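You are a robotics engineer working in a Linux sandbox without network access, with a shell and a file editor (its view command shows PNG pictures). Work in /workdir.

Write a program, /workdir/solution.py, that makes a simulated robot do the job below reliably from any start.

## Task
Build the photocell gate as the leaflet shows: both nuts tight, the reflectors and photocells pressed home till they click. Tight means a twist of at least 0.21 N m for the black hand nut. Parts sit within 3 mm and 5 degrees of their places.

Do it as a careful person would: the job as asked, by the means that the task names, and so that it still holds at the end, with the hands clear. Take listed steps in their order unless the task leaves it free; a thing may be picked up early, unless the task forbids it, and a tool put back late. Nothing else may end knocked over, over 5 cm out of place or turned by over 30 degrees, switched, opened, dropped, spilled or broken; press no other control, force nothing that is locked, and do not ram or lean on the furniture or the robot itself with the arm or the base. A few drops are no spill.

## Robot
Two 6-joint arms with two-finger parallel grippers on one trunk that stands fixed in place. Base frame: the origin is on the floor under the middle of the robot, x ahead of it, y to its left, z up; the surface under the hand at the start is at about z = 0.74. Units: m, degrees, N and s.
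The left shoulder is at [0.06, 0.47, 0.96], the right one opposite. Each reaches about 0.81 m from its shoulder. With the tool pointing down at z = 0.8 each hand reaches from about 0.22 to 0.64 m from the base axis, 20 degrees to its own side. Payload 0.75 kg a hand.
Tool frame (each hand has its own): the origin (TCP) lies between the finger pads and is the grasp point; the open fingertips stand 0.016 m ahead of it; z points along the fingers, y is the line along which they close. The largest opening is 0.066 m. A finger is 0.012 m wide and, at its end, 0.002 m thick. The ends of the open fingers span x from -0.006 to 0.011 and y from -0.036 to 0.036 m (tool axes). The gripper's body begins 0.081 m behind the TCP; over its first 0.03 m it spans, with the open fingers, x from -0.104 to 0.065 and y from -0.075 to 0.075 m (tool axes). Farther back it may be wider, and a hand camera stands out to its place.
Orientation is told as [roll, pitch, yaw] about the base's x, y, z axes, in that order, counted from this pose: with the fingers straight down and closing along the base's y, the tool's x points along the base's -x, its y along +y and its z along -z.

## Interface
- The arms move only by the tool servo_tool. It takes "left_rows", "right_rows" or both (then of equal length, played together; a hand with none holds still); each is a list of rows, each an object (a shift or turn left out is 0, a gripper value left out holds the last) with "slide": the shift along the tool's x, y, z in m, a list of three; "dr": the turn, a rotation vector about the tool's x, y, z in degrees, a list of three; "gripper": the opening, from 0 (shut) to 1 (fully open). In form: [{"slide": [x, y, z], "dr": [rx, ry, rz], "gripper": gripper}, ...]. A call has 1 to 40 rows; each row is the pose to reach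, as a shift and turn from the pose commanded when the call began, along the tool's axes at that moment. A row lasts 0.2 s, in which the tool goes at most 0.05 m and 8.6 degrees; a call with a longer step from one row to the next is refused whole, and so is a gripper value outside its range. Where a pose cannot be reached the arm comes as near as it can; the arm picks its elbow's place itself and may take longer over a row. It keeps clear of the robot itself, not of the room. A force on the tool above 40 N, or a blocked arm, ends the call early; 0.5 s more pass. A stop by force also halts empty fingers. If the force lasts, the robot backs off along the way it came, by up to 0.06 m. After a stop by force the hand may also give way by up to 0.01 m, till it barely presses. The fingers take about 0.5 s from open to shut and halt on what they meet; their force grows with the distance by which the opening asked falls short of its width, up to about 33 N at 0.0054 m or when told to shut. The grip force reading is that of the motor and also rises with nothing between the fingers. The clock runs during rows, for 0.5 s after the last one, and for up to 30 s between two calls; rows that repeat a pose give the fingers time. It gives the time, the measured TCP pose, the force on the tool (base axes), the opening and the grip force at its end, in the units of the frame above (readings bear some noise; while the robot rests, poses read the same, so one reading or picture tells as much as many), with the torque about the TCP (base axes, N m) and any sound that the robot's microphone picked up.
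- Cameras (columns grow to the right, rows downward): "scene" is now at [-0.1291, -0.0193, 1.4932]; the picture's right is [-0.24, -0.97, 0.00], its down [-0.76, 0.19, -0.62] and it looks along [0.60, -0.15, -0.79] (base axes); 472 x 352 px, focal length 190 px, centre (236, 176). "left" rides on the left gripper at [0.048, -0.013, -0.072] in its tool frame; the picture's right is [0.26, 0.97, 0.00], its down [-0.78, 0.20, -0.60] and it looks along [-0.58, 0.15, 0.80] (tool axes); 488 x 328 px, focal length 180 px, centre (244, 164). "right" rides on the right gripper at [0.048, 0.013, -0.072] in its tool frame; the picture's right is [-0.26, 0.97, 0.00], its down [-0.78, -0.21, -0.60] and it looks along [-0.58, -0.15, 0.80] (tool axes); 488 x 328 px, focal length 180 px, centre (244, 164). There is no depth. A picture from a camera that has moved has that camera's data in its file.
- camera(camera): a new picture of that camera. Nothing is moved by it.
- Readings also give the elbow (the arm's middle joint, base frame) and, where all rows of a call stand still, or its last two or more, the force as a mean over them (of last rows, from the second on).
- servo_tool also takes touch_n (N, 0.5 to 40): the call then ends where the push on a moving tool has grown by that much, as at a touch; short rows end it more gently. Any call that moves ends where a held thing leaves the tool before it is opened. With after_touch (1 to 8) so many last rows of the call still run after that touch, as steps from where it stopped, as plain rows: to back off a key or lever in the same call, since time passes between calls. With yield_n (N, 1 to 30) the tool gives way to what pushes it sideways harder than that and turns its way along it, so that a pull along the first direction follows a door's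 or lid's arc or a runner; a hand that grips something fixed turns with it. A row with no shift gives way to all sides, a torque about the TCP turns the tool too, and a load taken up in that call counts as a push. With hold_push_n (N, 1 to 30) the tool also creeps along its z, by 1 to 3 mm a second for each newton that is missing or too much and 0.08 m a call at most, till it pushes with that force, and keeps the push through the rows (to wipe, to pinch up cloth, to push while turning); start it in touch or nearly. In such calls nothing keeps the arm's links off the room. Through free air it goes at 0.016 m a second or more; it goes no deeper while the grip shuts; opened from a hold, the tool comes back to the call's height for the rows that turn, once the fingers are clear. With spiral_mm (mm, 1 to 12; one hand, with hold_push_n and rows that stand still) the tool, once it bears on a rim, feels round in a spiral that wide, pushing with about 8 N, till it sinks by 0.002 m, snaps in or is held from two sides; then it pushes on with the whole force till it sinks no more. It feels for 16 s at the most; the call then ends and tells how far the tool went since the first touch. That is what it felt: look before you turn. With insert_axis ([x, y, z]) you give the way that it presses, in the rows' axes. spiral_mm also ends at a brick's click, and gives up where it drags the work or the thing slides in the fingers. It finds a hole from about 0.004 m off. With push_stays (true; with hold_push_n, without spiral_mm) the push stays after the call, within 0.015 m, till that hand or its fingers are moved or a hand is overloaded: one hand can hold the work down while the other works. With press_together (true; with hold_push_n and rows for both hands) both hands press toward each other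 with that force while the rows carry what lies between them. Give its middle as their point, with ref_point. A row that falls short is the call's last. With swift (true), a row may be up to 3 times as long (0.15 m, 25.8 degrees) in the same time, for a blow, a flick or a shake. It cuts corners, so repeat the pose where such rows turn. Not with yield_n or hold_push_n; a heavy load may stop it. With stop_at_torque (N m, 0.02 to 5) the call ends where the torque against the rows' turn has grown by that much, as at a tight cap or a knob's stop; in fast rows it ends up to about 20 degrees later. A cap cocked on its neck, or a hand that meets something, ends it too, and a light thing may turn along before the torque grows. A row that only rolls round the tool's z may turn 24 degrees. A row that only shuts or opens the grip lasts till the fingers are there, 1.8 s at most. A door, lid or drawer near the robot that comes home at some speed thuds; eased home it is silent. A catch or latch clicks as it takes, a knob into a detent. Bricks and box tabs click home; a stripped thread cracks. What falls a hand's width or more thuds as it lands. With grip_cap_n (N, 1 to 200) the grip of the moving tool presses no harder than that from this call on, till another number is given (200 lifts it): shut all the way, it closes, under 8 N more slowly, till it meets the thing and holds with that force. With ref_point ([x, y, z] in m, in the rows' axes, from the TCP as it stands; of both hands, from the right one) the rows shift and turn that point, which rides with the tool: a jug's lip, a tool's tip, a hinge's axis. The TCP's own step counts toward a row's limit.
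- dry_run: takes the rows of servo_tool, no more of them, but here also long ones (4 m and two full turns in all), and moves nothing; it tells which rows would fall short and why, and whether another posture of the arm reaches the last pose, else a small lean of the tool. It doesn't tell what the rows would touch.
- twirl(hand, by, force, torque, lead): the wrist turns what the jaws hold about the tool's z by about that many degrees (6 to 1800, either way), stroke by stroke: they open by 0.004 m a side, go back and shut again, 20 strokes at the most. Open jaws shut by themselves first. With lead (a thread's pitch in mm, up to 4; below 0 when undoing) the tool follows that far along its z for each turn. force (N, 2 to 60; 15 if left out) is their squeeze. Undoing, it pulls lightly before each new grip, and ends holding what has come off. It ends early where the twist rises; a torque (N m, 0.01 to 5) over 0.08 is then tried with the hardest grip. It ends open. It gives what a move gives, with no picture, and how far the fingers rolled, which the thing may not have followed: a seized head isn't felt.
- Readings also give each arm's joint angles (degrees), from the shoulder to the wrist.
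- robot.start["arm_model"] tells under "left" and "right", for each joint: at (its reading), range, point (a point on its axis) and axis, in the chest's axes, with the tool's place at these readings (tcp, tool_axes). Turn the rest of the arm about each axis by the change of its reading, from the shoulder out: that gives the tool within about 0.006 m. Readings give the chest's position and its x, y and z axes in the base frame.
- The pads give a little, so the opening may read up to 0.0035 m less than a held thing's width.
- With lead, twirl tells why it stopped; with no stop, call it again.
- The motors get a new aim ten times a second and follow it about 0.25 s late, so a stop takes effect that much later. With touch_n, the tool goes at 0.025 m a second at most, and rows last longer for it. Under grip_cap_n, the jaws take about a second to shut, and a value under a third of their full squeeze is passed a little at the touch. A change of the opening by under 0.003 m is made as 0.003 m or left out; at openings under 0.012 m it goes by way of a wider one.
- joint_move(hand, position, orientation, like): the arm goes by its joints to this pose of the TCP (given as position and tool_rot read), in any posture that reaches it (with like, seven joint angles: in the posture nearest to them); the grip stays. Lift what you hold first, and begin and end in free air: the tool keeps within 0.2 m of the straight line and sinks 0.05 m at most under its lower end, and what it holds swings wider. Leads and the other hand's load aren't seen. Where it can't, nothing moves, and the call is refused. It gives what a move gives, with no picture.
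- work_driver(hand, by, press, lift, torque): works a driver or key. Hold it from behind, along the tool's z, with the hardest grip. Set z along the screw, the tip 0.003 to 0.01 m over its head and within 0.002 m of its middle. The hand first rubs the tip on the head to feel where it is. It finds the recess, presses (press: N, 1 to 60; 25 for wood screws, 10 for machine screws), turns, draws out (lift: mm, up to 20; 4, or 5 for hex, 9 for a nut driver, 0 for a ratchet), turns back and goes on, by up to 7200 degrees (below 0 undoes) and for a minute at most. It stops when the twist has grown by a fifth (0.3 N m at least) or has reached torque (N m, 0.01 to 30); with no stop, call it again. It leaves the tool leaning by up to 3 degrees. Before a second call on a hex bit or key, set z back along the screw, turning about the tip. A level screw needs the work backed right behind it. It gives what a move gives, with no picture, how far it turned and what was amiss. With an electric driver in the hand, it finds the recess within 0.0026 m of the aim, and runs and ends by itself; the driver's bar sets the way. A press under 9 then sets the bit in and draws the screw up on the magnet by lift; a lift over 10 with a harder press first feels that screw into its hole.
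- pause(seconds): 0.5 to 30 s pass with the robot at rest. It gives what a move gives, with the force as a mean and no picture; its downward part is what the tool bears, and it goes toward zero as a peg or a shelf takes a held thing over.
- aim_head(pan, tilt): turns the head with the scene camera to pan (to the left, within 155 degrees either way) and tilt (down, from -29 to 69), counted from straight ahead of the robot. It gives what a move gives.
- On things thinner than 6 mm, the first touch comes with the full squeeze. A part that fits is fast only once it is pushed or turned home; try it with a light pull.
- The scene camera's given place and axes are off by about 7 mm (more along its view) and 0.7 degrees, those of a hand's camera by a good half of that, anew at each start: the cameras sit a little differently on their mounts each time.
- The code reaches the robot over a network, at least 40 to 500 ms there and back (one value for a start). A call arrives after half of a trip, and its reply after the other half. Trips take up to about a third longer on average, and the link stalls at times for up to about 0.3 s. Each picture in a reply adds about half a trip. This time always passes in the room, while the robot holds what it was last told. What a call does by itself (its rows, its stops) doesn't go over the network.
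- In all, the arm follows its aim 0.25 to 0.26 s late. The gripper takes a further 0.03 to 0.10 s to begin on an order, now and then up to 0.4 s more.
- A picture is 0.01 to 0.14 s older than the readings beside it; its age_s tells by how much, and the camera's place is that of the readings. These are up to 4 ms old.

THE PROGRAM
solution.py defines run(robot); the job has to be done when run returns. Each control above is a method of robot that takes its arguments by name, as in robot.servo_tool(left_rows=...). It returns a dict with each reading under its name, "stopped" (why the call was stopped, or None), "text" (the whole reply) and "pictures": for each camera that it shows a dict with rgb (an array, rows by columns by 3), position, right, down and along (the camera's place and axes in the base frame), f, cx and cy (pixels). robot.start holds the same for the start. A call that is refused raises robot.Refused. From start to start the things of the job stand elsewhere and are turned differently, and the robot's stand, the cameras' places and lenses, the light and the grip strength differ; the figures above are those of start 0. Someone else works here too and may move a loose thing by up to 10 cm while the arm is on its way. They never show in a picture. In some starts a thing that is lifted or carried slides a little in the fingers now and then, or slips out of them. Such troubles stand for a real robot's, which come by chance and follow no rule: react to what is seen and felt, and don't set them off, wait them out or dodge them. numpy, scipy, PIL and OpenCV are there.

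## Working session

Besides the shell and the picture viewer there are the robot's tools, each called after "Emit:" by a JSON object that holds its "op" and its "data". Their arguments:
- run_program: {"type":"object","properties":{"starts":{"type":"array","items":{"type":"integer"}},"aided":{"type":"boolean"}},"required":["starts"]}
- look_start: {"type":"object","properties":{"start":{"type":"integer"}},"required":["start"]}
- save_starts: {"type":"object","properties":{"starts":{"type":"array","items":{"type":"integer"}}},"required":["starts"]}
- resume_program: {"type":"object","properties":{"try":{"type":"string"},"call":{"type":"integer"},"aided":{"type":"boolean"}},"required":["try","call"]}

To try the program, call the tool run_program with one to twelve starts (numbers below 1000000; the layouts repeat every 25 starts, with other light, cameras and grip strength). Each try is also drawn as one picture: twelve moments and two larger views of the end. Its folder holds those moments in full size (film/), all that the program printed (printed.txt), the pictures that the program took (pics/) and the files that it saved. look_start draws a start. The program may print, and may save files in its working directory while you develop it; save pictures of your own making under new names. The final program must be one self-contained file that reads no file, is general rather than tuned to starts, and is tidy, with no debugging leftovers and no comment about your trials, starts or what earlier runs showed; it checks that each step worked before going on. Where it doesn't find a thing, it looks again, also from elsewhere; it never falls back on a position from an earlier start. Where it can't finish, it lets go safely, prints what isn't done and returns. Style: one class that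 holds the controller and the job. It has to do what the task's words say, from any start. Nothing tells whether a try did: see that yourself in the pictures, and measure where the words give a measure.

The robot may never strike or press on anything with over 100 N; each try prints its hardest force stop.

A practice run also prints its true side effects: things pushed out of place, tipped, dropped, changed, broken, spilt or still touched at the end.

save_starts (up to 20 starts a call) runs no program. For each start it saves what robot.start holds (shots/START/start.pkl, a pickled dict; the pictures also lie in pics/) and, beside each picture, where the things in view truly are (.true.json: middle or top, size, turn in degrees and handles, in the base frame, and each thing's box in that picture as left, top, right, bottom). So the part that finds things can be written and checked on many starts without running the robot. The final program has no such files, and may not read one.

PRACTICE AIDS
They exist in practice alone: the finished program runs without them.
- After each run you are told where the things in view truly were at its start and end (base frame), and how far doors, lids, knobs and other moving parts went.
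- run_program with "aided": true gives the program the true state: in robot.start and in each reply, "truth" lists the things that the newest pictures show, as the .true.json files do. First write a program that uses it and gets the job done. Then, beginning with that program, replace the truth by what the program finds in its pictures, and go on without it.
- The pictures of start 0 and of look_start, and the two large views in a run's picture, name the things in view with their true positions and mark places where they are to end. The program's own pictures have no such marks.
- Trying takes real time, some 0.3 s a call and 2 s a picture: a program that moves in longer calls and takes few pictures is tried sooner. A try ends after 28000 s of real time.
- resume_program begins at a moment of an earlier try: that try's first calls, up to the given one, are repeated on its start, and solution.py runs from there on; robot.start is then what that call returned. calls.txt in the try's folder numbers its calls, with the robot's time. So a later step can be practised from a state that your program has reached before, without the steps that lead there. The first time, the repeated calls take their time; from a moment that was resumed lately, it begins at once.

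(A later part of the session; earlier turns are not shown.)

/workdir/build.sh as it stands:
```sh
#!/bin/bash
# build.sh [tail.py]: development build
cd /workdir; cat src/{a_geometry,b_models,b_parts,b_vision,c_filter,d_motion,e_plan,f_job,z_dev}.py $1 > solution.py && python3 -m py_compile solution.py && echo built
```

```bash
cd /workdir && cat src/d_motion.py src/e_plan.py
```

```text
    # ------------------------------------------------------------ moving

    def call(self, control, **arguments):
        try:
            self.reading = {**self.reading, **getattr(self.robot, control)(**arguments)}
        except self.robot.Refused as refusal:
            raise Setback(f"{control} was refused: {refusal}") from refusal
        self.sounds += self.reading["text"].lower()

    def joints_for(self, hand, pose, rounds=3):
        """Joint readings at which the tool truly has a pose."""
        joints = backward(hand, pose)
        for _ in range(rounds):
            joints = backward(hand, forward(hand, joints) @ inverse(calibrated(hand, joints, self.errors[hand])) @ pose)
        return joints

    def reaches(self, hand, pose, spare=1.0):
        if norm(pose[:3, 3] - pose[:3, 2] * WRIST - SHOULDER[hand]) > 0.61:
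            return False
        joints = self.joints_for(hand, pose, 1)
        return bool(np.all(joints > JOINT_LOW + spare * JOINT_SPARE) and np.all(joints < JOINT_HIGH - spare * JOINT_SPARE))

    def held(self, hand):
        return next((thing for thing in self.things if thing.parent == hand), None)

    def obstacles(self, *left_out):
        return [(thing.shape, self.pose(thing), 0.008 * (thing.kind == "leaflet")) for thing in self.things
                if thing.parent not in HANDS and not any(thing is other for other in left_out)]

    @staticmethod
    def room(shape, pose, obstacles):
        return min((gap(shape, pose, other, at) - margin for other, at, margin in obstacles), default=FAR)

    def command(self, hand, steps, opening=None, **options):
        """Commands a series of joint angles. Tells whether the arm got through unstopped."""
        rows = []
        for before, after in zip([self.aim[hand]] + steps, steps):
            change = untwist(inverse(forward(hand, before)) @ forward(hand, after))
            count = int(max(norm(change[:3]) / 0.03, norm(change[3:]) / 0.13, np.abs(after - before).max() / 8.2)) + 1
            rows += [before + (after - before) * (k + 1) / count for k in range(count)]
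        grip = {} if opening is None else {"gripper": min(opening / WIDEST, 1)}
        for first in range(0, len(rows), 40):
            batch, start = rows[first:first + 40], inverse(forward(hand, self.aim[hand]))
            changes = [untwist(start @ forward(hand, joints)) for joints in batch]
            self.call("servo_tool", **options, **{hand + "_rows": [
                dict(slide=change[:3].tolist(), dr=np.degrees(change[3:]).tolist(), **grip) for change in changes]})
            if self.reading["stopped"]:
                # The robot now commands the pose at which it stopped, which can only be guessed.
                self.aim[hand], self.aim_known[hand] = self.joints(hand) + np.minimum(SAG + FRICTION, 0), False
                return False
            self.aim[hand] = batch[-1]
        return True

    def follow(self, hand, poses, opening=None, **options):
        """Moves the tool through true poses, with each joint's command ahead by its friction."""
        steps, before = [], self.joints(hand)
        lead = np.clip(self.aim[hand] - before - SAG, -FRICTION, FRICTION)
        for pose in poses:
            joints = self.joints_for(hand, pose, 2)
            lead = np.clip(lead + 4 * (joints - before), -FRICTION, FRICTION)
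            steps.append(np.clip(joints + SAG + lead, JOINT_LOW, JOINT_HIGH))
            before = joints
        return self.command(hand, steps, opening, **options)

    def glide(self, hand, goal, step=6 * MM, opening=None, **options):
        """Moves the tool on a straight line and slows down at its end."""
        start = self.tool(hand)
        poses = line(start, goal, step)
        return self.follow(hand, poses[:-1] + line(([start] + poses)[-2], goal, step / 2.5), opening, **options)

    def swings(self, hand, point):
        """For a degree of each joint: how far a point of the tool goes, and how far the tool turns about the upright."""
        joints, columns = self.joints(hand), []
        for step in np.eye(6) / 2:
            before, after = (calibrated(hand, joints + side * step, self.errors[hand]) for side in (-1, 1))
            columns.append(np.r_[apply(after, point) - apply(before, point), untwist(after @ inverse(before))[5]])
        return np.transpose(columns)

    def nudges(self, hand, point, shifts):
        """Turns of the wrist's light joints that shift a point of the tool sideways."""
        return np.array(shifts) @ np.pad(np.linalg.pinv(self.swings(hand, point)[[0, 1, 3], 3:])[:, :2].T, ((0, 0), (3, 0)))

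    def bear(self, hand, point, forces, shifts=((0, 0),)):
        """Bears down with a point of the tool, by the give of the joints: a series of forces, and shifts sideways."""
        yields = -np.outer(forces, self.swings(hand, point)[2]) / DEG / STIFFNESS
        return self.command(hand, list(self.joints(hand) + SAG + yields + self.nudges(hand, point, shifts)))

    def settle(self, hand, goal, point, tolerance):
        """Brings a point of the tool to where it is in the goal pose. The last bit is left to the wrist."""
        for _ in range(5):
            joints, miss = self.joints(hand), apply(goal, point) - apply(self.tool(hand), point)
            near = abs(miss[2]) < 2.5 * MM and norm(untwist(inverse(goal) @ self.tool(hand))[3:]) < 1.2 * DEG
            if near and norm(miss[:2]) < tolerance:
                return
            change = self.joints_for(hand, goal) - joints
            if near and norm(miss[:2]) < 2.5 * MM:
                change = 0.8 * self.nudges(hand, point, miss[:2])
            lead, way = self.aim[hand] - joints - SAG, np.sign(change)
            target = joints + SAG + np.where(np.abs(change) > LEAST_STEP, change + way * np.maximum(way * lead, FRICTION), 0.5 * lead)
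            if not self.command(hand, list(np.linspace(self.aim[hand], target, 4)[1:]) + [target]):
                return

    def grip(self, hand, opening, force=FULL_GRIP):
        """Sets the opening (millimetres; 0 grips) and tells what it has become."""
        self.command(hand, [self.aim[hand]] * (3 if force == FULL_GRIP else 6), opening, grip_cap_n=force)
        return self.opening(hand) / MM

    def roll(self, hand, degrees, **options):
        """Turns the wrist's last joint alone; below zero is clockwise."""
        return self.command(hand, [self.aim[hand] + np.eye(6)[5] * degrees] * 2, **options)

    def find_aim(self, hand):
        """In free air: makes the commanded pose a known one again."""
        if not self.aim_known[hand]:
            joints = np.clip(self.joints(hand) + SAG, JOINT_LOW + 1, JOINT_HIGH - 1)
            pose = forward(hand, joints) @ DOWN
            with suppress(Setback):
                self.call("joint_move", hand=hand, position=pose[:3, 3].tolist(),
                          orientation=Rotation.from_matrix(pose[:3, :3]).as_euler("xyz", degrees=True).tolist())
                self.aim[hand], self.aim_known[hand] = joints, True

    def raised(self, hand, pose, height):
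        """A pose lifted to a height, and drawn toward the shoulder as far as the arm's reach asks for."""
        pose = lifted(pose, max(height - pose[2, 3], 0))
        for _ in range(12):
            if self.reaches(hand, pose, 0.5):
                break
            pose = frame(unit((SHOULDER[hand] - pose[:3, 3] + pose[:3, 2] * WRIST) * [1, 1, 0]) * 0.01) @ pose
        return pose

    def route(self, hand, goal):
        """The lowest way to a pose on which the hand and its load keep clear of everything."""
        start, load, obstacles = self.tool(hand), self.held(hand), self.obstacles()
        shapes = [(gripper(hand, round(self.opening(hand) / MM) if load else WIDEST), np.eye(4))]
        shapes += [(load.shape, load.local)] if load else []

        def free(pose):
            return min(min(self.room(shape, pose @ local, obstacles), over_table(shape, pose @ local)) for shape, local in shapes)

        ends, best = [(pose, free(pose) - 2 * MM) for pose in (start, goal)], (-np.inf, None)
        for height in np.r_[0, max(start[2, 3], goal[2, 3]) + np.arange(0, 0.26, 0.025)]:
            first, last = self.raised(hand, start, height), self.raised(hand, goal, height)
            a, b = self.joints_for(hand, first), self.joints_for(hand, last)
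            count = int(max(norm(first[:3, 3] - last[:3, 3]) / 0.022, np.abs(a - b).max() / 7)) + 2
            middle = [calibrated(hand, joints, self.errors[hand]) for joints in np.linspace(a, b, count)]
            poses, spare = line(start, first, 0.015) + middle + [last] + line(last, goal, 0.012), np.inf
            for pose in poses:
                wanted = min([0.018] + [least + 0.15 * norm((pose - end)[:2, 3]) for end, least in ends])
                spare = min(spare, free(pose) - wanted)
                if spare < best[0]:
                    break
            if spare > best[0]:
                best = (spare, poses)
            if spare >= 0:
                break
        return best[1]

    def travel(self, hand, goal, opening=None):
        """Takes a hand through free air to a pose, with the other arm out of its way."""
        other = HANDS[hand == "left"]
        if goal is not PARK[hand]:
            self.park(other)
        for _ in range(3):
            self.find_aim(hand)
            if self.follow(hand, self.route(hand, goal), opening):
                break
            self.check_load(hand)
            self.glide(hand, self.raised(hand, self.tool(hand), self.tool(hand)[2, 3] + 0.04))
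        self.check_load(hand)

    def park(self, hand):
        if norm(self.tool(hand)[:3, 3] - PARK[hand][:3, 3]) > 0.05:
            self.travel(hand, PARK[hand], None if self.held(hand) else WIDEST)

    def check_load(self, hand):
        """Raises Setback if the fingers have lost what they held."""
        load = self.held(hand)
        for _ in range(5):
            if not load or self.reading[hand + "_grasp_force"] > 5 and self.opening(hand) / MM > 0.6 * HANDLING[load.kind].width:
                return
            if self.grip(hand, 0) < 0.6 * HANDLING[load.kind].width:
                break
        self.forget(load)
        raise Setback(f"the {load.kind} slipped out of the fingers")
    # ------------------------------------------------------------ planning

    @staticmethod
    def awkward(hand, tool):
        """A cost for a tool pose: leaning, a turned wrist and a stretched arm are worse."""
        joints = backward(hand, tool)
        return (angle(tool[:3, 2], -Z) / 25 + (joints[5] / 90) ** 2 + (joints[3] / 40) ** 2 + ramp(-joints[2], -55, -30)
                + 1.5 * ramp(joints[1], 64, 70)
                + 2 * (norm(tool[:2, 2]) > 0.1) * max(0, tool[2, 0]))

    def workable(self, hand, kind, tool, obstacles, rise=0.0):
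        """The room around a hand that comes down to a tool pose and opens there; below zero if it cannot."""
        shape, above = gripper(hand, HANDLING[kind].width + PLAY), lifted(tool, rise + HOVER)
        if over_table(shape, tool) < 1.5 * MM or not (self.reaches(hand, tool) and self.reaches(hand, above, 0.5)):
            return -1
        return min(self.room(shape, pose, obstacles) for pose in [tool] + line(tool, above, 0.03)) - 2.5 * MM

    @staticmethod
    def rise(thing):
        """How far a thing has to be lifted to be free."""
        return 0.03 if thing.parent is None else max(HANDLING[thing.kind].depth * MM + 0.02, 0.03)

    def picks(self, hand, thing, pose, grasps, obstacles):
        """The grasps that can be taken on a thing at a pose, with their costs, the best first."""
        tools = pose @ grasps.poses
        wrists = tools[:, :3, 3] - tools[:, :3, 2] * WRIST - SHOULDER[hand]
        likely = np.flatnonzero((tools[:, 2, 2] < -0.45) & (np.abs(tools[:, 2, 1]) < grasps.roll) & (norm(wrists) < 0.61))
        queue = [(grasps.costs[k] + self.awkward(hand, tools[k]), False, k) for k in likely]
        heapify(queue)
        while queue:
            cost, checked, k = heappop(queue)
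            if checked:
                yield cost, grasps.poses[k]
                continue
            room = self.workable(hand, thing.kind, tools[k], obstacles, self.rise(thing) - 0.03)
            if room > -4 * MM:
                heappush(queue, (cost + 3 * ramp(-room, -0.012, 0) - 2 * min(room, 0) / MM, True, k))

    def entries(self, kind, place):
        """The poses, all alike, at which a part begins to go on at its place."""
        base = self.pose(self.base)
        if kind in ("reflector", "post"):
            mouth = apply(base, np.array([place, 0, HANDLING[kind].seat + HANDLING[kind].depth]) * MM)
        elif kind == "photocell":
            mouth = apply(self.pose(self.fitted("bar", 0)), np.array([place, 0, 15]) * MM)
        elif kind == "bar":
            tips = [apply(self.pose(self.fitted("post", x)), Z * 143 * MM) for x in POST_PLACES]
            mouth, base = np.mean(tips, 0), turn(Z, heading(tips[1] - tips[0]) - heading(base[:3, 0])) @ base
        else:
            mouth = apply(self.pose(self.fitted("post", place)), Z * (113 if kind == "block" else 143) * MM)
        return [frame(mouth, base[:3, :3]) @ turn(Z, spin) for spin in range(90 * (kind == "block"), 360, HANDLING[kind].period)]

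    def best_entry(self, kind, place, grasp):
        """The cost and the number of the best of those poses for a grasp, if the hand has room at any."""
        obstacles = self.obstacles(*[self.fitted("post", place)] if kind == "block" else [])
        depth, options = HANDLING[kind].depth * MM, []
        tools = [lifted(entry, -depth) @ grasp for entry in self.entries(kind, place)]
        for cost, k in sorted((self.awkward("left", tool), k) for k, tool in enumerate(tools)):
            if options and cost > min(options)[0]:
                break
            room = self.workable("left", kind, tools[k], obstacles, depth + 0.03 * (kind == "block")) + 2 * MM
            if room > 0:
                options.append((cost + 2 * ramp(-room, -0.008, 0), k))
        return min(options, default=None)

    def fitting_grasp(self, thing, pose, place):
        """The cost of the best grasp with which the left hand takes a part from a pose to its place, and the grasp."""
        if pose[2, 2] < 0.9:
            return None
        for cost, grasp in islice(self.picks("left", thing, pose, grasp_set(thing.kind, "fit"), self.obstacles(thing)), 12):
            if place is None or self.best_entry(thing.kind, place, grasp):
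                return cost, grasp
        return None

    def free_spots(self, thing, obstacles):
        """Places on the table for a thing with their costs, the best first: roomy, and near the left arm."""
        spots = grid(np.arange(0.2, 0.7, 0.02), np.arange(-0.4, 0.6, 0.02))
        points = np.vstack([apply(pose, shape.probes) for shape, pose, _ in obstacles])
        needs = 0.7 * np.clip(points[:, 2] - TABLE - 0.05, 0, 0.09)
        size = norm(thing.shape.half[:2]) if thing.kind != "bar" else 0.03
        room = np.min([cKDTree(points[needs >= need, :2]).query(spots)[0] - need
                       for need in (0, 0.02, 0.04, 0.06) if np.any(needs >= need)], 0) - size
        reach = norm(spots - SHOULDER["left"][:2])
        costs = (3 * ramp(-room, -0.05, 0) + 15 * np.maximum(reach - 0.53, 0) + 3 * (reach > 0.56)
                 + 2 * norm(spots - self.middle(thing)[:2]) + 2 * ramp(self.off_table(spots), -0.1, -0.03))
        good = np.flatnonzero((room > 5 * MM) & (self.off_table(spots) < -0.025 - size) & (reach > 0.27))
        return np.c_[costs, spots][good[np.argsort(costs[good])]]

    def put_down_pose(self, hand, thing, grasp, spots, obstacles, rests):
        """The cost of the best pose in which a hand can set a thing down with a grasp, and that pose."""
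        best = (np.inf, None)
        for rest_cost, rest in rests:
            rest = on_table(thing.kind, frame(-(rest[:3, :3] @ thing.shape.middle)) @ rest)
            tool = rest @ grasp
            if abs(tool[2, 1]) > 0.3 or over_table(gripper(hand, HANDLING[thing.kind].width + PLAY), tool) < 1.5 * MM:
                continue
            for cost, *spot in spots[norm(spots[:, 1:] - SHOULDER[hand][:2]) < 0.59 + WRIST * norm(tool[:2, 2])][:40]:
                if rest_cost + cost + angle(tool[:3, 2], -Z) / 25 > best[0]:
                    break
                for swing in (0, 30, -30, 60, -60):
                    yaw = heading(spot - SHOULDER[hand][:2]) + swing - heading(np.cross(tool[:3, 1], Z))
                    pose = frame((*spot, 0)) @ turn(Z, yaw) @ rest
                    total = rest_cost + cost + self.awkward(hand, pose @ grasp)
                    if (total < best[0] and self.workable(hand, thing.kind, pose @ grasp, obstacles) > 4 * MM
                            and self.room(thing.shape, pose, obstacles) > 0.012):
                        best = (total, pose)
        return best

    @staticmethod
    def rests(thing, grasp):
        """Resting attitudes that a grasp allows, each with a cost that grows as it is farther from upright."""
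        sideways = turn(grasp[:3, 1] * [1, 1, 0] / norm(grasp[:2, 1]), 90)
        return [(0, UPRIGHT), (20, sideways), (20, inverse(sideways)), (40, ON_SIDE @ ON_SIDE)]

    def site(self):
        """The room that the finished gate takes up, as a list of obstacles."""
        return [(MODELS["gate"], self.base.local, 0)]

    def plan_move(self, thing, keep_out):
        """The hand, the grasp and the new pose that best bring a thing upright within the left arm's reach."""
        obstacles, best = self.obstacles(thing), (np.inf, None)
        spots = self.free_spots(thing, obstacles + keep_out)
        for hand in HANDS:
            tried, least = [], np.min(spots[norm(spots[:, 1:] - SHOULDER[hand][:2]) < 0.66, 0], initial=50)
            for cost, grasp in self.picks(hand, thing, self.pose(thing), grasp_set(thing.kind, "move"), obstacles):
                if cost + least > best[0] or len(tried) > 30:
                    break
                attitude = np.r_[grasp[2, :3], grasp[2, 3] * 20]
                if not any(norm(attitude - other) < 0.01 for other in tried):
                    tried.append(attitude)
                    more, pose = self.put_down_pose(hand, thing, grasp, spots, obstacles, self.rests(thing, grasp))
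                    if cost + more < best[0]:
                        best = (cost + more, (hand, grasp, pose))
        return best[1]

    def base_trouble(self, pose):
        """How hard it is to build on the base at a pose: out of the left arm's reach, or where its hand needs room."""
        stations = apply(pose, np.array([[x, 0, 0] for x in POST_PLACES + PEG_PLACES]) * MM)[:, :2]
        reach, shoulder = norm(stations - SHOULDER["left"][:2]), SHOULDER["left"][:2]
        needed = [(HANDOVER, 0.17)] + [(self.middle(post)[:2], 0.145) for post in self.all_of("post") if post.seat is None]
        needed += [(shoulder + 0.58 * unit(bar.local[:2, 3] - shoulder), 0.17) for bar in self.all_of("bar")
                   if norm(bar.local[:2, 3] - shoulder) > 0.58]
        return (60 * max(reach.max() - 0.5, 0) + 60 * max(0.26 - reach.min(), 0)
                + sum(80 * max(distance - norm(stations - place).min(), 0) for place, distance in needed))

    @staticmethod
    def bar_trouble(pose):
        """How far the left hand has to lean to grip the middle of the bar at a pose."""
        leans = np.arange(-60, 61, 5)
        wrists = apply(pose, np.c_[np.sin(leans * DEG), 0 * leans, np.cos(leans * DEG)] * (WRIST + 0.02)) - SHOULDER["left"]
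        return np.min(np.abs(leans) / 12 + 150 * np.maximum(norm(wrists) - 0.575, 0))

    def plan_tow(self, thing, trouble):
        """The cheapest straight pull at one end of a long thing: hand, grasp, poses on the way and parts in the way."""
        start, loose = self.pose(thing), [other for other in self.things if other is not thing and self.is_loose(other)]
        fixed, now, options = self.obstacles(thing, *loose), trouble(start), []
        for end in POST_PLACES:
            for pull in grid(np.arange(0.24, 0.6, 0.02), np.arange(-0.1, 0.58, 0.02)) - apply(start, X * end * MM)[:2]:
                if norm(pull) > 0.02 and pull @ start[:2, 0] * np.sign(end) > -0.5 * norm(pull):
                    cost = trouble(towed(start, end * MM, pull, [1])[0])
                    if cost < now - 0.7:
                        options.append((cost + 4 * norm(pull), end, tuple(pull)))
        best = (np.inf, None)
        for cost, end, pull in sorted(options):
            if cost > best[0]:
                break
            poses = towed(start, end * MM, np.array(pull), np.linspace(0, 1, int(norm(np.array(pull)) / 0.025) + 2))
            least = min(self.room(thing.shape, start, fixed) - 2 * MM, 0.012)
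            if (self.off_table(apply(poses[-1], thing.shape.hull)).max() > -0.015
                    or any(self.room(thing.shape, pose, fixed) < least for pose in poses[::-1])):
                continue
            in_way = [other for other in loose if min(gap(thing.shape, pose, other.shape, other.local) for pose in poses)
                      < min(gap(thing.shape, start, other.shape, other.local) - 2 * MM, 0.022)]
            cost += 0.7 * len(in_way)
            obstacles = self.obstacles(thing, *in_way)
            for hand in HANDS if cost < best[0] else ():
                for more, grasp in islice(self.picks(hand, thing, start, grasp_set(thing.kind, end), obstacles), 6):
                    if cost + 0.3 * more < best[0] and all(
                            self.workable(hand, thing.kind, pose @ grasp, obstacles) > 0 for pose in poses[::-2]):
                        best = (cost + 0.3 * more, (hand, grasp, poses, in_way))
        return best[1]

    @staticmethod
    def is_loose(thing):
        return thing.parent is None and thing.kind not in FIXED + ("base",)
```

```bash
cd /workdir && cat src/f_job.py
```

```text
    # ------------------------------------------------------------ finding things

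    def peek(self, hand, point, swing=0):
        """Looks at a point on the table with a hand's camera. Tells whether the hand could get there."""
        point = np.r_[point[:2], TABLE]
        for distance, lean in grid((0.3, 0.36), range(0, 60, 5)):
            tool = turn(Z, heading(point - SHOULDER[hand]) + swing) @ turn(Y, -lean) @ DOWN
            tool = frame(point - apply(tool, CAMERA[hand][:3, 3] + distance * unit(Z - X / 3))) @ tool
            if tool[2, 3] > 0.915 and self.reaches(hand, tool) and self.room(gripper(hand, WIDEST), tool, self.obstacles()) > 0.02:
                self.travel(hand, tool, WIDEST)
                self.look(hand)
                return True
        return False

    def overview(self, pan=0):
        for hand in HANDS:
            self.park(hand)
        self.call("aim_head", pan=pan, tilt=50)
        self.look("scene")

    def survey(self):
        """A first look at everything, which also calibrates the arms against each other."""
        self.overview()
        for hand, side in (("right", -1), ("left", 1)):
            for base in self.all_of("base"):
                self.peek(hand, self.middle(base))
            for x, y in TABLE_POINTS[:4]:
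                self.peek(hand, np.array([x, y * side]))
        return True

    def search(self):
        """Looks around, first where something was last seen, until every part is found."""
        lost = self.last_seen[:-3:-1]
        table = [np.array([x, y * side]) for x, y in TABLE_POINTS for side in (1, -1)]
        for swing in (0, 65, -65):
            doubtful = [self.middle(thing) for thing in self.things if thing.trust < 1 and thing.kind in HANDLING]
            for point in doubtful + lost + [None] + table:
                if not self.missing():
                    break
                if point is None:
                    self.overview(swing / 4)
                else:
                    any(self.peek(hand, point, swing) for hand in (HANDS if point[1] > -0.02 else HANDS[::-1]))
        self.not_found = self.missing()

    # ------------------------------------------------------------ handling parts

    def confirm(self, hand, thing, planned):
        """Looks at a thing that is about to be gripped. Raises Setback if it is not as planned."""
        self.look(hand)
        if not (self.knows(thing) and self.fits(thing.fit)):
            thing.trust = min(thing.trust, 0)
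            raise Setback(f"the {thing.kind} is not where it was")
        change = untwist(inverse(planned) @ self.pose(thing))
        if norm(change[:3]) > 0.012 or norm(change[3:]) > 10 * DEG:
            raise Setback(f"the {thing.kind} does not lie as it seemed to")

    def take_hold(self, hand, thing, grasp):
        """Comes down on a thing and closes the fingers on it."""
        width, planned = HANDLING[thing.kind].width, self.pose(thing)
        self.travel(hand, lifted(planned @ grasp, HOVER), WIDEST)
        self.confirm(hand, thing, planned)
        if self.room(gripper(hand, width + PLAY), self.pose(thing) @ grasp, self.obstacles(thing)) < -4 * MM:
            raise Setback(f"something is in the way of the {thing.kind}")
        self.glide(hand, lifted(self.pose(thing) @ grasp, 0.018), opening=width + PLAY)
        self.confirm(hand, thing, planned)
        self.glide(hand, self.pose(thing) @ grasp)
        self.settle(hand, self.pose(thing) @ grasp, PAD, 1.2 * MM)
        local = inverse(self.tool(hand)) @ self.pose(thing)
        if not -5 < self.grip(hand, 0) - width < 4:
            self.grip(hand, width + PLAY)
            self.glide(hand, lifted(self.tool(hand), HOVER))
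            self.loosen(thing, doubts(4, 0, 0, 5))
            self.look(hand)
            raise Setback(f"the fingers did not close well on the {thing.kind}")
        # The pads centre the thing and square it up; along them it stays as it was.
        error = untwist(frame(-PAD) @ local @ grasp @ frame(PAD)) * [1, 0, 1, 0, 1, 0]
        local = frame(PAD) @ twist(error) @ frame(-PAD) @ inverse(grasp)
        self.attach(thing, hand, local, GRIP_DOUBT)

    def inspect_load(self, hand):
        """Looks how the held thing sits in the fingers now, and tells whether that was seen. Raises Setback if it is gone."""
        for _ in range(2):
            self.check_load(hand)
            self.look(hand)
            if self.fits(self.held(hand).fit):
                return True
        return False

    def pick(self, hand, thing, grasp):
        rise = self.rise(thing)
        self.take_hold(hand, thing, grasp)
        self.glide(hand, lifted(self.tool(hand), rise))
        self.inspect_load(hand)

    def let_go(self, hand, parent, local, spread, rise=HOVER):
        """Opens the fingers on a thing that now stands by itself, rises, and looks at it."""
        thing = self.held(hand)
        self.grip(hand, HANDLING[thing.kind].width + PLAY)
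        self.attach(thing, parent, local, spread)
        self.glide(hand, lifted(self.tool(hand), rise), 10 * MM)
        self.grip(hand, WIDEST)
        self.look(hand)
        thing.trust = 2 * self.fits(thing.fit)

    def put_down(self, hand, pose):
        thing = self.held(hand)
        self.travel(hand, lifted(pose @ inverse(thing.local), 0.018))
        self.inspect_load(hand)
        if self.room(thing.shape, pose, self.obstacles()) < 2 * MM:
            raise Setback(f"the place for the {thing.kind} is taken")
        self.glide(hand, lifted(pose @ inverse(thing.local), -1.5 * MM), 4 * MM)
        self.check_load(hand)
        self.let_go(hand, None, self.rested(thing.kind, self.pose(thing)), doubts(2, 0.3, 0.1, 3))

    def set_aside(self, hand):
        """Puts down what a hand holds, wherever there is room."""
        thing = self.held(hand)
        if thing:
            obstacles, grasp = self.obstacles(), inverse(thing.local)
            spots = self.free_spots(thing, obstacles + self.site())
            pose = self.put_down_pose(hand, thing, grasp, spots, obstacles, self.rests(thing, grasp))[1]
            if pose is None:
                raise Setback(f"there is no room to put down the {thing.kind}")
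            self.put_down(hand, pose)

    def move(self, thing, keep_out=None):
        """Takes a loose thing to a better place. Tells whether there was a way to."""
        plan = self.plan_move(thing, keep_out or self.site())
        if plan:
            hand, grasp, pose = plan
            self.pick(hand, thing, grasp)
            self.put_down(hand, pose)
        return bool(plan)

    def tow(self, thing, trouble):
        """Slides a long thing to where it gives less trouble, or first moves a part that is in its way."""
        plan = self.plan_tow(thing, trouble)
        if not plan:
            return False
        hand, grasp, poses, in_way = plan
        if in_way:
            swept = [(thing.shape, pose, 0.02) for pose in poses]
            site = [(MODELS["gate"], poses[-1], 0)] if thing is self.base else self.site()
            return any(self.move(other, swept + site) for other in in_way)
        self.take_hold(hand, thing, grasp)
        lag = np.zeros(3)
        try:
            for pose in poses[1:] + [poses[-1]] * 2:
                goal = pose @ grasp
                self.follow(hand, line(frame(lag) @ self.tool(hand), frame(lag) @ goal, 0.01))
                lag = lag + 0.8 * (goal - self.tool(hand))[:3, 3] * [1, 1, 0]
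                lag *= min(1, 0.055 / norm(lag))
                self.check_load(hand)
            self.follow(hand, line(frame(0.5 * lag) @ self.tool(hand), self.tool(hand), 0.01))
        finally:
            if self.held(hand):
                self.let_go(hand, None, self.rested(thing.kind, self.pose(thing)), doubts(4, 0.3, 0.1, 4))
        return True

    def bring_near(self, thing):
        """Makes a part easier for the left hand to take. Tells whether anything could be done."""
        if thing.kind == "bar" and thing.parent is None and self.bar_trouble(thing.local) > 2.5 and self.tow(thing, self.bar_trouble):
            return True
        near = [other for other in self.things if self.is_loose(other) and norm(self.middle(other) - self.middle(thing)) < 0.12]
        near.sort(key=lambda other: norm(self.middle(other) - self.middle(thing)))
        return self.move(thing) or any(self.move(other, self.site() + [(thing.shape, self.pose(thing), 0.05)])
                                       for other in near if other is not thing)

    def fetch(self, kind, place):
        """Gets a part of a kind into the left hand, gripped so that it can be fitted at a place."""
        for _ in range(8):
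            parts = sorted((thing for thing in self.all_of(kind) if thing.seat is None and thing.trust > 0),
                           key=lambda thing: (thing.parent is not self.base, thing.trust < 2, norm(self.middle(thing)[:2] - HANDOVER)))
            for thing in parts:
                found = self.fitting_grasp(thing, self.pose(thing), place)
                if found:
                    self.pick("left", thing, found[1])
                    return thing
            if not any(self.bring_near(thing) for thing in parts):
                break
        self.not_found = []
        raise Setback(f"no {kind} can be got hold of")

    # ------------------------------------------------------------ fitting parts

    def touch_pose(self, thing, place, entry):
        return self.entries(thing.kind, place)[entry] @ inverse(thing.local)

    def bring(self, thing, place):
        """Carries the held part to above its place, and tells in which of its like poses it is to go on."""
        found, planned = self.best_entry(thing.kind, place, inverse(thing.local)), self.base.local
        if not found:
            raise Setback(f"there is no room to fit the {thing.kind}")
        height, aside = 0.045 if thing.kind == "block" else 0.018, LOOK_FROM.get(thing.kind, (0, 0, 0))
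        self.travel("left", lifted(self.touch_pose(thing, place, found[1]), height) @ frame(aside))
        self.inspect_load("left")
        if not any(self.fits(other.fit) for other in self.things if other is self.base or other.seat is not None):
            self.base.trust = min(self.base.trust, 0)
        if self.base.trust < 1 or norm((self.base.local - planned)[:3, 3]) > 0.02:
            raise Setback("the base is not where it was")
        if thing.kind in LOOK_FROM:
            self.glide("left", lifted(self.touch_pose(thing, place, found[1]), height - 7 * MM))
        return found[1]

    def line_up(self, thing, place, entry, shift):
        """Holds the part just above where it goes on, shifted sideways. Gives the tool's pose at first touch."""
        touch = frame(shift) @ self.touch_pose(thing, place, entry)
        self.glide("left", lifted(touch, 5 * MM), 4 * MM)
        for _ in range(3):
            before = touch @ inverse(self.tool("left"))
            if not self.inspect_load("left"):
                raise Setback(f"it is not clear how the {thing.kind} sits in the fingers")
            touch = frame(shift) @ self.touch_pose(thing, place, entry)
            change = norm(apply(touch @ inverse(self.tool("left")) - before, self.middle(thing)))
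            self.settle("left", lifted(touch, 4 * MM), thing.local[:3, 3], 0.7 * MM)
            if change < 1.5 * MM:
                break
        return touch

    def sunk(self, thing, touch):
        """How far the held part is below where it first touches."""
        return apply(touch - self.tool("left"), thing.local[:3, 3])[2]

    def feel_in(self, thing, touch):
        """Lowers the held part step by step, with a small circling push where it sticks. Tells whether it has sunk in."""
        around, enough = np.arange(16) * np.pi / 4, HANDLING[thing.kind].sure * MM
        # A photocell would swing in the fingers under such a push.
        widths = [] if thing.kind == "photocell" else [4 * MM, 2 * MM]
        self.glide("left", lifted(touch, -1.5 * MM), 2.5 * MM)
        while self.sunk(thing, touch) < enough:
            before = self.sunk(thing, touch)
            self.glide("left", lifted(touch, -before - 3.5 * MM), 2.5 * MM)
            self.check_load("left")
            if self.sunk(thing, touch) < min(before + 1.5 * MM, enough):
                if not widths:
                    return False
                circle = widths.pop() * np.c_[np.cos(around), np.sin(around)]
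                self.bear("left", thing.local[:3, 3], [12], np.r_[circle, np.zeros((2, 2))])
        return True

    def press_home(self, thing, touch):
        """Takes a part that has found its way down to its seat. Tells whether it got there, with a click if it has one."""
        depth, foot = HANDLING[thing.kind].depth * MM, thing.local[:3, 3]
        if thing.kind == "nut":
            return True
        # A block is let drop the last bit, or its post would meet the palm.
        rest = depth - self.sunk(thing, touch) - 4 * MM * (thing.kind == "block")
        self.glide("left", frame(apply(self.tool("left") - touch, foot) - Z * rest) @ touch, 4 * MM)
        self.check_load("left")
        if thing.kind == "block":
            return self.sunk(thing, touch) > depth - 0.012
        for force in (12, 20, 27, 33) if thing.kind in CLICKING else (12,):
            self.bear("left", foot, [force - 4, force, force])
            if self.clicked() or self.sunk(thing, touch) > depth + 0.015:
                break
        self.bear("left", foot, [force / 2, 0])
        self.check_load("left")
        return self.clicked() if thing.kind in CLICKING else self.sunk(thing, touch) > depth - 4 * MM

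    def clicked(self):
        return "snap" in self.sounds or "click" in self.sounds

    def insert(self, thing, place):
        """Puts the held part on at its place and lets it go there."""
        entry, seat = self.bring(thing, place), seat_pose(thing.kind, place)
        for shift in SHIFTS:
            touch = self.line_up(thing, place, entry, self.base.local[:3, :2] @ shift)
            if self.feel_in(thing, touch) and self.press_home(thing, touch):
                break
            self.glide("left", lifted(self.tool("left"), self.sunk(thing, touch) + 0.01), 4 * MM)
        else:
            raise Setback(f"the {thing.kind} does not go on")
        if thing.kind == "nut":
            self.roll("left", -STROKE - self.aim["left"][5], stop_at_torque=0.15)
            seat = lifted(seat, 7 * MM)
        self.let_go("left", self.base, seat, doubts(0.7, 3, 1.5, 2), HOVER + 0.085 * (thing.kind == "block"))

    def accept(self, thing, place):
        """Enters a part that was left at its place as fitted, if it has clicked or the picture shows that it sits there."""
        seat = seat_pose(thing.kind, place)
        if not self.fits(thing.fit):
            self.glide("left", self.raised("left", self.tool("left"), self.tool("left")[2, 3] + 0.03))
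            self.look("left")
        error = untwist(inverse(seat) @ thing.local)
        seen = self.knows(thing) and self.fits(thing.fit)
        sits = error[2] < 2.5 * MM and norm(error[:2]) < 3 * MM and norm(error[3:]) < 4.5 * DEG
        if thing.kind == "nut" and seen:
            self.attach(thing, self.base, lifted(seat, error[2]), doubts(0.6, 2, 0.3, 1))
        elif self.clicked() if thing.kind in CLICKING else seen and sits:
            self.attach(thing, self.base, seat, doubts(0.6, 0.4, 0.4, 1))
        else:
            raise Setback(f"the {thing.kind} does not sit well")
        thing.seat, thing.trust = place, 3

    def look_at_seat(self, kind, place):
        """Sees whether a part that was lost above its place has fallen into it."""
        seat = self.base.local @ seat_pose(kind, place)
        if norm((self.tool("left") - seat)[:2, 3]) < 0.1:
            self.glide("left", self.raised("left", self.tool("left"), self.tool("left")[2, 3] + HANDLING[kind].depth * MM + HOVER))
            self.grip("left", WIDEST)
            thing = self.add(kind, self.base, lifted(seat_pose(kind, place), 3 * MM), doubts(0.7, 4, 1.5, 2))
            self.look("left")
            if self.fits(thing.fit) and thing.fit.match > 0.7:
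                self.accept(thing, place)
            else:
                self.forget(thing)

    def reach_round(self, nut, point):
        """Sets the open fingers round a nut on its stud, with a point of the tool on its axis."""
        for _ in range(2):
            self.loosen(nut, doubts(0.2, 1.2, 0, 0))
            self.look("left")
            if self.fits(nut.fit):
                break
        else:
            self.glide("left", lifted(self.tool("left"), HOVER))
            self.forget(nut)
            raise Setback("the nut is not on its stud")
        middle = np.r_[self.middle(nut)[:2], self.base.local[2, 3] + (HANDLING["nut"].seat + 11) * MM]
        goal = frame(middle) @ turn(Z, heading(self.tool("left")[:3, 1]) - 90) @ DOWN @ frame(-point)
        if norm((goal - self.tool("left"))[:3, 3]) > 0.015:
            self.glide("left", lifted(goal, 0.02))
            self.glide("left", goal)
        self.settle("left", goal, point, 1.2 * MM)

    def twist_felt(self, degrees):
        """Turns the wrist on a little, and tells the twist that it then bears."""
        self.roll("left", -degrees)
        return self.reading["left_torque"][2]

    def tighten(self, nut):
        """Turns a seated nut on in small steps with the full grip. Gives the most twist beyond the wrist's friction."""
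        self.roll("left", 90 - self.aim["left"][5])
        friction = np.mean([self.twist_felt(6) for _ in range(5)])
        self.reach_round(nut, PAD)
        self.grip("left", 0)
        twists, most = [0, 0], 0
        while most < TWIST and len(twists) < 28 and self.opening("left") / MM > HANDLING["nut"].width - 4.5:
            twists.append(self.twist_felt(2 if twists[-1] > 0.1 else 5) - friction)
            most = max(most, np.mean(twists[-3:]))
        self.grip("left", WIDEST)
        return most

    def screw_down(self, nut):
        """Runs a nut down its stud stroke by stroke, with a light grip, and then tightens it."""
        above = frame(self.middle(nut) + Z * HOVER) @ turn(Z, heading(self.middle(nut) - SHOULDER["left"])) @ DOWN
        if norm((above - self.tool("left"))[:3, 3]) > 0.03:
            self.travel("left", above, WIDEST)
        stops = 0
        for _ in range(16):
            self.roll("left", STROKE - self.aim["left"][5])
            self.reach_round(nut, PAD * Z)
            self.grip("left", 0, LIGHT_GRIP)
            stops = 0 if self.roll("left", -2 * STROKE, stop_at_torque=0.09) else stops + 1
            self.grip("left", WIDEST)
            seated = stops and nut.local[2, 3] / MM < HANDLING["nut"].seat + 1 + 1.5 * stops
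            tight = seated and self.tighten(nut) > LEAST_TWIST
            if tight:
                break
        self.glide("left", lifted(self.tool("left"), HOVER), 10 * MM)
        if not tight:
            raise Setback("the nut does not get tight")

    # ------------------------------------------------------------ the job

    def place_base(self):
        """Slides the base toward where it is best built on. Tells whether that is done."""
        return self.base_trouble(self.base.local) < 1.5 or not self.tow(self.base, self.base_trouble)

    def clear_site(self):
        """Moves a part that the growing gate would hem in. Tells whether none is left."""
        for thing in filter(self.is_loose, self.things):
            distance, obstacles = self.room(thing.shape, thing.local, self.site()), self.obstacles(thing) + self.site()
            if norm(self.middle(thing) - self.middle(self.base)) < 0.3 and thing.kind != "reflector" and (distance < 0.012 or not any(
                    cost < 6 for hand in HANDS for cost, _ in islice(
                        self.picks(hand, thing, thing.local, grasp_set(thing.kind, "move"), obstacles), 1))):
                if self.move(thing):
                    return False
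        return True

    def fit(self, kind, place):
        """One step of the leaflet."""
        if not self.fitted(kind, place):
            thing, self.sounds = self.fetch(kind, place), ""
            try:
                self.insert(thing, place)
            except Setback:
                if not self.knows(thing):
                    self.look_at_seat(kind, place)
                raise
            self.accept(thing, place)
        if kind == "nut":
            self.screw_down(self.fitted(kind, place))
        return True

    def attempt(self, step, *arguments):
        """Repeats a step until it tells that it is done; before each go the hands are emptied and lost parts found."""
        for _ in range(12):
            try:
                for hand in HANDS:
                    self.set_aside(hand)
                if step != self.survey and self.missing() not in ([], self.not_found):
                    self.search()
                if step(*arguments):
                    return True
            except Setback as setback:
                print("Setback:", setback)
        return False

    def build(self):
        """Does the job. Gives the steps that are not done."""
        self.attempt(self.survey)
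        if not self.attempt(self.all_of, "base"):
            return STEPS
        self.attempt(self.place_base)
        self.attempt(self.clear_site)
        for number, step in enumerate(STEPS):
            if not self.attempt(self.fit, *step):
                return STEPS[number:]
        return []

    def finish(self):
        """Leaves the hands empty and clear of the work."""
        for hand in HANDS:
            for _ in range(3):
                with suppress(Setback):
                    self.set_aside(hand)
                    self.park(hand)
```

```bash
cd /workdir && cat src/z_dev.py ed.py rp.py
```

```text
# ---------------------------------------------------------------- development harness
import os,pickle,time,traceback
np.set_printoptions(linewidth=220,suppress=True,precision=1)
NAME={'gate base':'base','gate post':'post','guide block':'block','cross bar':'bar','black hand nut':'nut','barrel photocell':'photocell','reflector':'reflector','leaflet':'leaflet'}
LOG=None
def log(*a):
    global LOG
    LOG=LOG or open('log.txt','w');print(*a,file=LOG,flush=True)
class Tap:
    def __init__(s,robot): s.r=robot;s.Refused=robot.Refused;s.start=robot.start;s.n=0;s.log=open('replies.pkl','wb');s.truth=[];pickle.dump(('start',{},robot.start),s.log)
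    def __getattr__(s,name):
        def f(**k):
            s.n+=1;r=getattr(s.r,name)(**k);pickle.dump((name,k,r),s.log);s.log.flush()
            if name=='camera': s.truth=r.get('truth',[]);s.rgb=r['pictures'][k['camera']]['rgb']
            else:
                x=[l for l in r['text'].split('\n') if not (l.startswith('stops so far') and 'stopped' not in r['text']) and not l.startswith(('time','left_','right_','chest','head pan','left joints','right joints','truth'))]
                if x: log(f'  [{s.n}] {name}:',' | '.join(x)[:400])
            return r
        return f
def slim(g):
    d={k:v for k,v in g.__dict__.items() if k!='robot'};sh=[t.shape for t in g.things]
    for t in g.things: t.shape=None
    b=pickle.dumps(d)
    for t,x in zip(g.things,sh): t.shape=x
    return b
_init=Setback.__init__
def _noted(s,*a): _init(s,*a);log('SETBACK',*a)
Setback.__init__=_noted
def draw(g,view,rgb,scale=2):
    m=cv2.resize(rgb[...,::-1],None,fx=scale,fy=scale,interpolation=cv2.INTER_CUBIC);L=[]
    for t,pose,e in g.outlines(view,g.things):
        col=(255,255,0) if g.fits(t.fit) else (255,0,255)
        for u in e.pixels: cv2.circle(m,tuple(int(round(((a+.5)*scale-.5)*16)) for a in u),8,col,-1,cv2.LINE_AA,4)
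        L.append((e.pixels.mean(0)*scale,t))
    flip=view.camera!='scene'
    if flip: m=m[::-1,::-1].copy()
    for u,t in L:
        if flip: u=np.array(m.shape[1::-1])-u
        if t.fit: cv2.putText(m,f'{t.kind[:3]} {t.fit.match*100:.0f} {t.fit.fill*100:.0f}',(int(u[0])+8,int(u[1])+25),0,.4,(0,255,255),1,cv2.LINE_AA)
    cv2.putText(m,f'{g.robot.n} {view.camera}',(5,20),0,.6,(0,255,255),2)
    return m
def P(p): return '(%.0f,%.0f,%.0f y%.0f t%.0f)'%(*p[:3,3]*1e3,heading(p[:3,0]),angle(p[:3,2],Z))
class Dev(GateBuilder):
    def say(s,*a): log(f'[{s.robot.n} {s.reading["time"]:.0f}s]',*a)
    def look(s,camera):
        os.makedirs('states',exist_ok=True);open(f'states/{s.robot.n+1}.pkl','wb').write(slim(s));v=super().look(camera);open(f'states/{s.robot.n}a.pkl','wb').write(slim(s));os.makedirs('seen',exist_ok=True);cv2.imwrite(f'seen/{s.robot.n:04d}.jpg',draw(s,v,s.robot.rgb));return v
    def true(s,kind,near):
        "true foot of the thing of a kind nearest to a point, in the true base's frame"
        T=s.robot.truth;b=[t for t in T if t['name']=='gate base'];c=[t for t in T if NAME[t['name']]==kind]
        if not b or not c: return ''
        t=min(c,key=lambda t:norm(np.array(t['centre'])-near));yaw=b[0]['yaw']+180*(abs(wrap(b[0]['yaw']-heading(s.base.local[:3,0])))>90)
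        return f"TRUE {apply(inverse(frame([*b[0]['centre'][:2],TABLE])@turn(Z,yaw)),t['centre'])*1e3} tilt {t['tilt']} yaw {wrap(t['yaw']-yaw,90):.0f}"
    def est(s,t):
        p=inverse(s.pose(s.base))@s.pose(t);return f"{t.kind} est {apply(p,t.shape.middle)*1e3} z-axis {p[:2,2]/DEG} yaw {wrap(heading(p[:3,0]),90):.1f}"+(f' fit {t.fit.match:.2f} {t.fit.fill:.2f} {t.fit.share:.2f} ' if t.fit else ' unseen ')+s.true(t.kind,s.middle(t))
    def pick(s,hand,thing,grasp):
        s.say('pick',hand,thing.kind,P(s.pose(thing)),'lean %.0f'%angle((s.pose(thing)@grasp)[:3,2],-Z));super().pick(hand,thing,grasp)
        s.say('  holds %.1f'%(s.opening(hand)*1e3),'in hand off',untwist(frame(-PAD)@thing.local@grasp@frame(PAD))/np.repeat([MM,DEG],3),thing.fit and '%.2f %.2f'%(thing.fit.match,thing.fit.fill))
    def put_down(s,hand,pose):
        t=s.held(hand);super().put_down(hand,pose);s.say('  put at',P(pose),'now',P(s.pose(t)),t.fit and '%.2f %.2f'%(t.fit.match,t.fit.fill))
    def plan_tow(s,thing,trouble):
        p=super().plan_tow(thing,trouble);s.say('tow',thing.kind,P(thing.local),'%.1f'%trouble(thing.local),p and (p[0],P(p[2][-1]),[t.kind for t in p[3]]));return p
    def settle(s,hand,goal,point,tol):
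        n=s.robot.n;m0=apply(goal,point)-apply(s.tool(hand),point);r=super().settle(hand,goal,point,tol)
        if tol<1e-3 or s.robot.n-n>3: s.say('    settle',s.robot.n-n,m0*1e3,'->',(apply(goal,point)-apply(s.tool(hand),point))*1e3)
        return r
    def command(s,hand,steps,opening=None,**o):
        q0=s.joints(hand);a0=s.aim[hand];r=super().command(hand,steps,opening,**o)
        with open('moves.pkl','ab') as f: pickle.dump((s.robot.n,hand,q0,a0,np.array(steps),s.joints(hand),s.reading[hand+'_ft_force'],s.reading[hand+'_torque'],s.aim_known[hand],getattr(s.held(hand),'kind',None)),f)
        return r
    def bear(s,hand,point,forces,shifts=((0,0),)):
        p0=apply(s.tool(hand),point);r=super().bear(hand,point,forces,shifts);t=s.held(hand)
        s.say('    bear',forces[-1],'w %.0f'%(np.ptp(np.array(shifts)[:,0])*500),'moved',(apply(s.tool(hand),point)-p0)*1e3,'foot',apply(inverse(s.pose(s.base))@s.tool(hand),point)*1e3,s.reading[hand+'_ft_force']);return r
    def fit(s,kind,place):
        s.call('pause',seconds=.5);s.checkpoint(f'{kind}{place}_{s.robot.n}');r=super().fit(kind,place);s.say('DONE',kind,place);return r
    def line_up(s,thing,place,entry,shift):
        r=super().line_up(thing,place,entry,shift);s.say('  lined up',shift[:2]*1e3,s.est(thing));return r
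    def feel_in(s,thing,touch):
        r=super().feel_in(thing,touch);s.say('  feel_in',r,'sunk %.1f'%(s.sunk(thing,touch)*1e3));return r
    def press_home(s,thing,touch):
        r=super().press_home(thing,touch);s.say('  press_home',r,'sunk %.1f'%(s.sunk(thing,touch)*1e3));return r
    def accept(s,thing,place):
        s.say('  accept?',s.est(thing));super().accept(thing,place)
    def reach_round(s,nut,point):
        super().reach_round(nut,point);s.say('  round',s.est(nut))
    def twist_felt(s,d):
        r=super().twist_felt(d);s.tw=getattr(s,'tw',[])+[(r,round(s.opening('left')*1e3,1))];return r
    def tighten(s,nut):
        s.tw=[];r=super().tighten(nut);s.say('  TIGHT %.2f'%r,s.tw,'grip',s.reading['left_grasp_force']);return r
    def search(s):
        s.say('search',s.missing());super().search();s.say('searched',s.missing(),s.stock())
    def survey(s):
        r=super().survey();s.say('survey',s.missing(),s.stock());return r
    def stock(s): return ' '.join(f'{t.kind[:3]}{P(s.pose(t))}t{t.trust}' for t in s.things if t.seat is None and t.kind not in FIXED)
    def inspect_load(s,hand):
        t=s.held(hand);a=t.local;n=s.robot.n;r=super().inspect_load(hand);d=untwist(frame(-PAD)@t.local@inverse(a)@frame(PAD))/np.repeat([MM,DEG],3)
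        if norm(d[:3])>1.5 or norm(d[3:])>2.5 or s.robot.n-n>1: s.say('  SLID',t.kind,d,s.robot.n-n,t.fit and '%.2f %.2f'%(t.fit.match,t.fit.fill))
        return r
    def checkpoint(s,name):
        pickle.dump((s.robot.n,pickle.loads(slim(s))),open(f'ck_{name}.pkl','wb'));s.say('checkpoint',name)
def restore(robot):
    import glob
    for f in sorted(glob.glob('/workdir/runs/*/ck_*.pkl'))[::-1]:
        n,d=pickle.load(open(f,'rb'))
        if 'last_seen' in d and abs(d['reading']['time']-robot.start['time'])<.3 and norm(np.subtract(d['reading']['left_position'],robot.start['left_position']))<1e-3:
            g=Dev.__new__(Dev);g.__dict__=d;g.robot=Tap(robot);g.robot.n=n;print('restored',f)
            for t in g.things: t.shape=MODELS['empty stand' if t.kind=='stand' else t.kind]
            return g
def begin(robot):
    cv2.setNumThreads(1)
    return restore(robot) if robot.start['time']>1 else Dev(Tap(robot))
def run(robot):
    g=begin(robot)
    try:
        if robot.start['time']>1:
            left=[]
            for k,step in enumerate(STEPS):
                if g.fitted(*step) and (step[0]!='nut' or g.fitted(*step).local[2,3]<.144) : continue
                if not g.attempt(g.fit,*step): left=STEPS[k:];break
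        else: left=g.build()
        g.finish();g.say('LEFT',left);print('LEFT',left,g.robot.n,'calls')
    except Exception: traceback.print_exc(file=__import__('sys').stdout)
A='src/a_geometry.py';M='src/b_models.py';PA='src/b_parts.py';V='src/b_vision.py';F='src/c_filter.py';D='src/d_motion.py';PL='src/e_plan.py';J='src/f_job.py';ZD='src/z_dev.py'
def sub(p,a,b,n=1):
    s=open(p).read();assert s.count(a)>=1,(p,a);assert n==0 or s.count(a)==1,('several',p,a);open(p,'w').write(s.replace(a,b))
def between(p,a,b,new):
    s=open(p).read();i=s.index(a);j=s.index(b,i+1) if b else len(s);open(p,'w').write(s[:i]+new+s[j:])
# helpers to replay logged runs from checkpoints
from off import *
import glob,an14
def ck(run,pattern):
    out=[]
    for f in glob.glob(f'/workdir/runs/{run}/ck_{pattern}.pkl'): out.append(pickle.load(open(f,'rb')))
    return sorted(out,key=lambda x:x[0])
def state(d):
    g=GateBuilder.__new__(GateBuilder);g.__dict__=pickle.loads(pickle.dumps(d));g.robot=Fake({},{})
    for t in g.things: t.shape=MODELS['empty stand' if t.kind=='stand' else t.kind]
    return g
def replies(run): return an14.load(f'/workdir/runs/{run}/replies.pkl')
def P(p): return '(%.0f,%.0f,%.0f y%.0f t%.0f)'%(*p[:3,3]*1e3,heading(p[:3,0]),angle(p[:3,2],Z))
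import functools
replies=functools.lru_cache(8)(replies)
def at(run,n,after=False):
    "controller as it was before (after) the look with call number n"
    g=state(pickle.load(open(f'/workdir/runs/{run}/states/{n}{"a" if after else ""}.pkl','rb')));c,k,r=replies(run)[n]
    g.cam=k['camera'];g.robot.pic=r['pictures'][g.cam];g.truth=r.get('truth',[]);return g
def looks(run): return sorted(int(os.path.basename(f)[:-5]) for f in glob.glob(f'/workdir/runs/{run}/states/*a.pkl'))
def rectify(g,t,v,z0=-5,z1=90,w=16,s=10):
    pose=g.placed(v)[[x is t for x in g.things].index(True)];eye=inverse(pose)[:3,3];side=unit(np.cross(Z,eye))
    zz,uu=np.meshgrid(np.arange(z0,z1,1/s),np.arange(-w,w,1/s));pts=apply(pose,(zz[...,None]*Z+uu[...,None]*side)*MM)
    im=cv2.remap(g.robot.pic['rgb'][...,::-1],project(v,pts).astype(np.float32),None,cv2.INTER_CUBIC)
    im=(255*(im/255.)**.7).astype(np.uint8)
    for z in range(0,z1,5): im[:14 if z%10==0 else 7,int((z-z0)*s)]=(0,0,255)
    for u in range(-15,16,5): im[min(int((u+w)*s),len(im)-1),::6]=(255,0,0)
    return im
```

```bash
cd /workdir && ./build.sh && rm -rf src023 && cp -r src src023 && df -h . | tail -1 && du -sh runs
```

```text
built
/dev/vda        252G  4.5G   77G   6% /
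2.6G	runs
```

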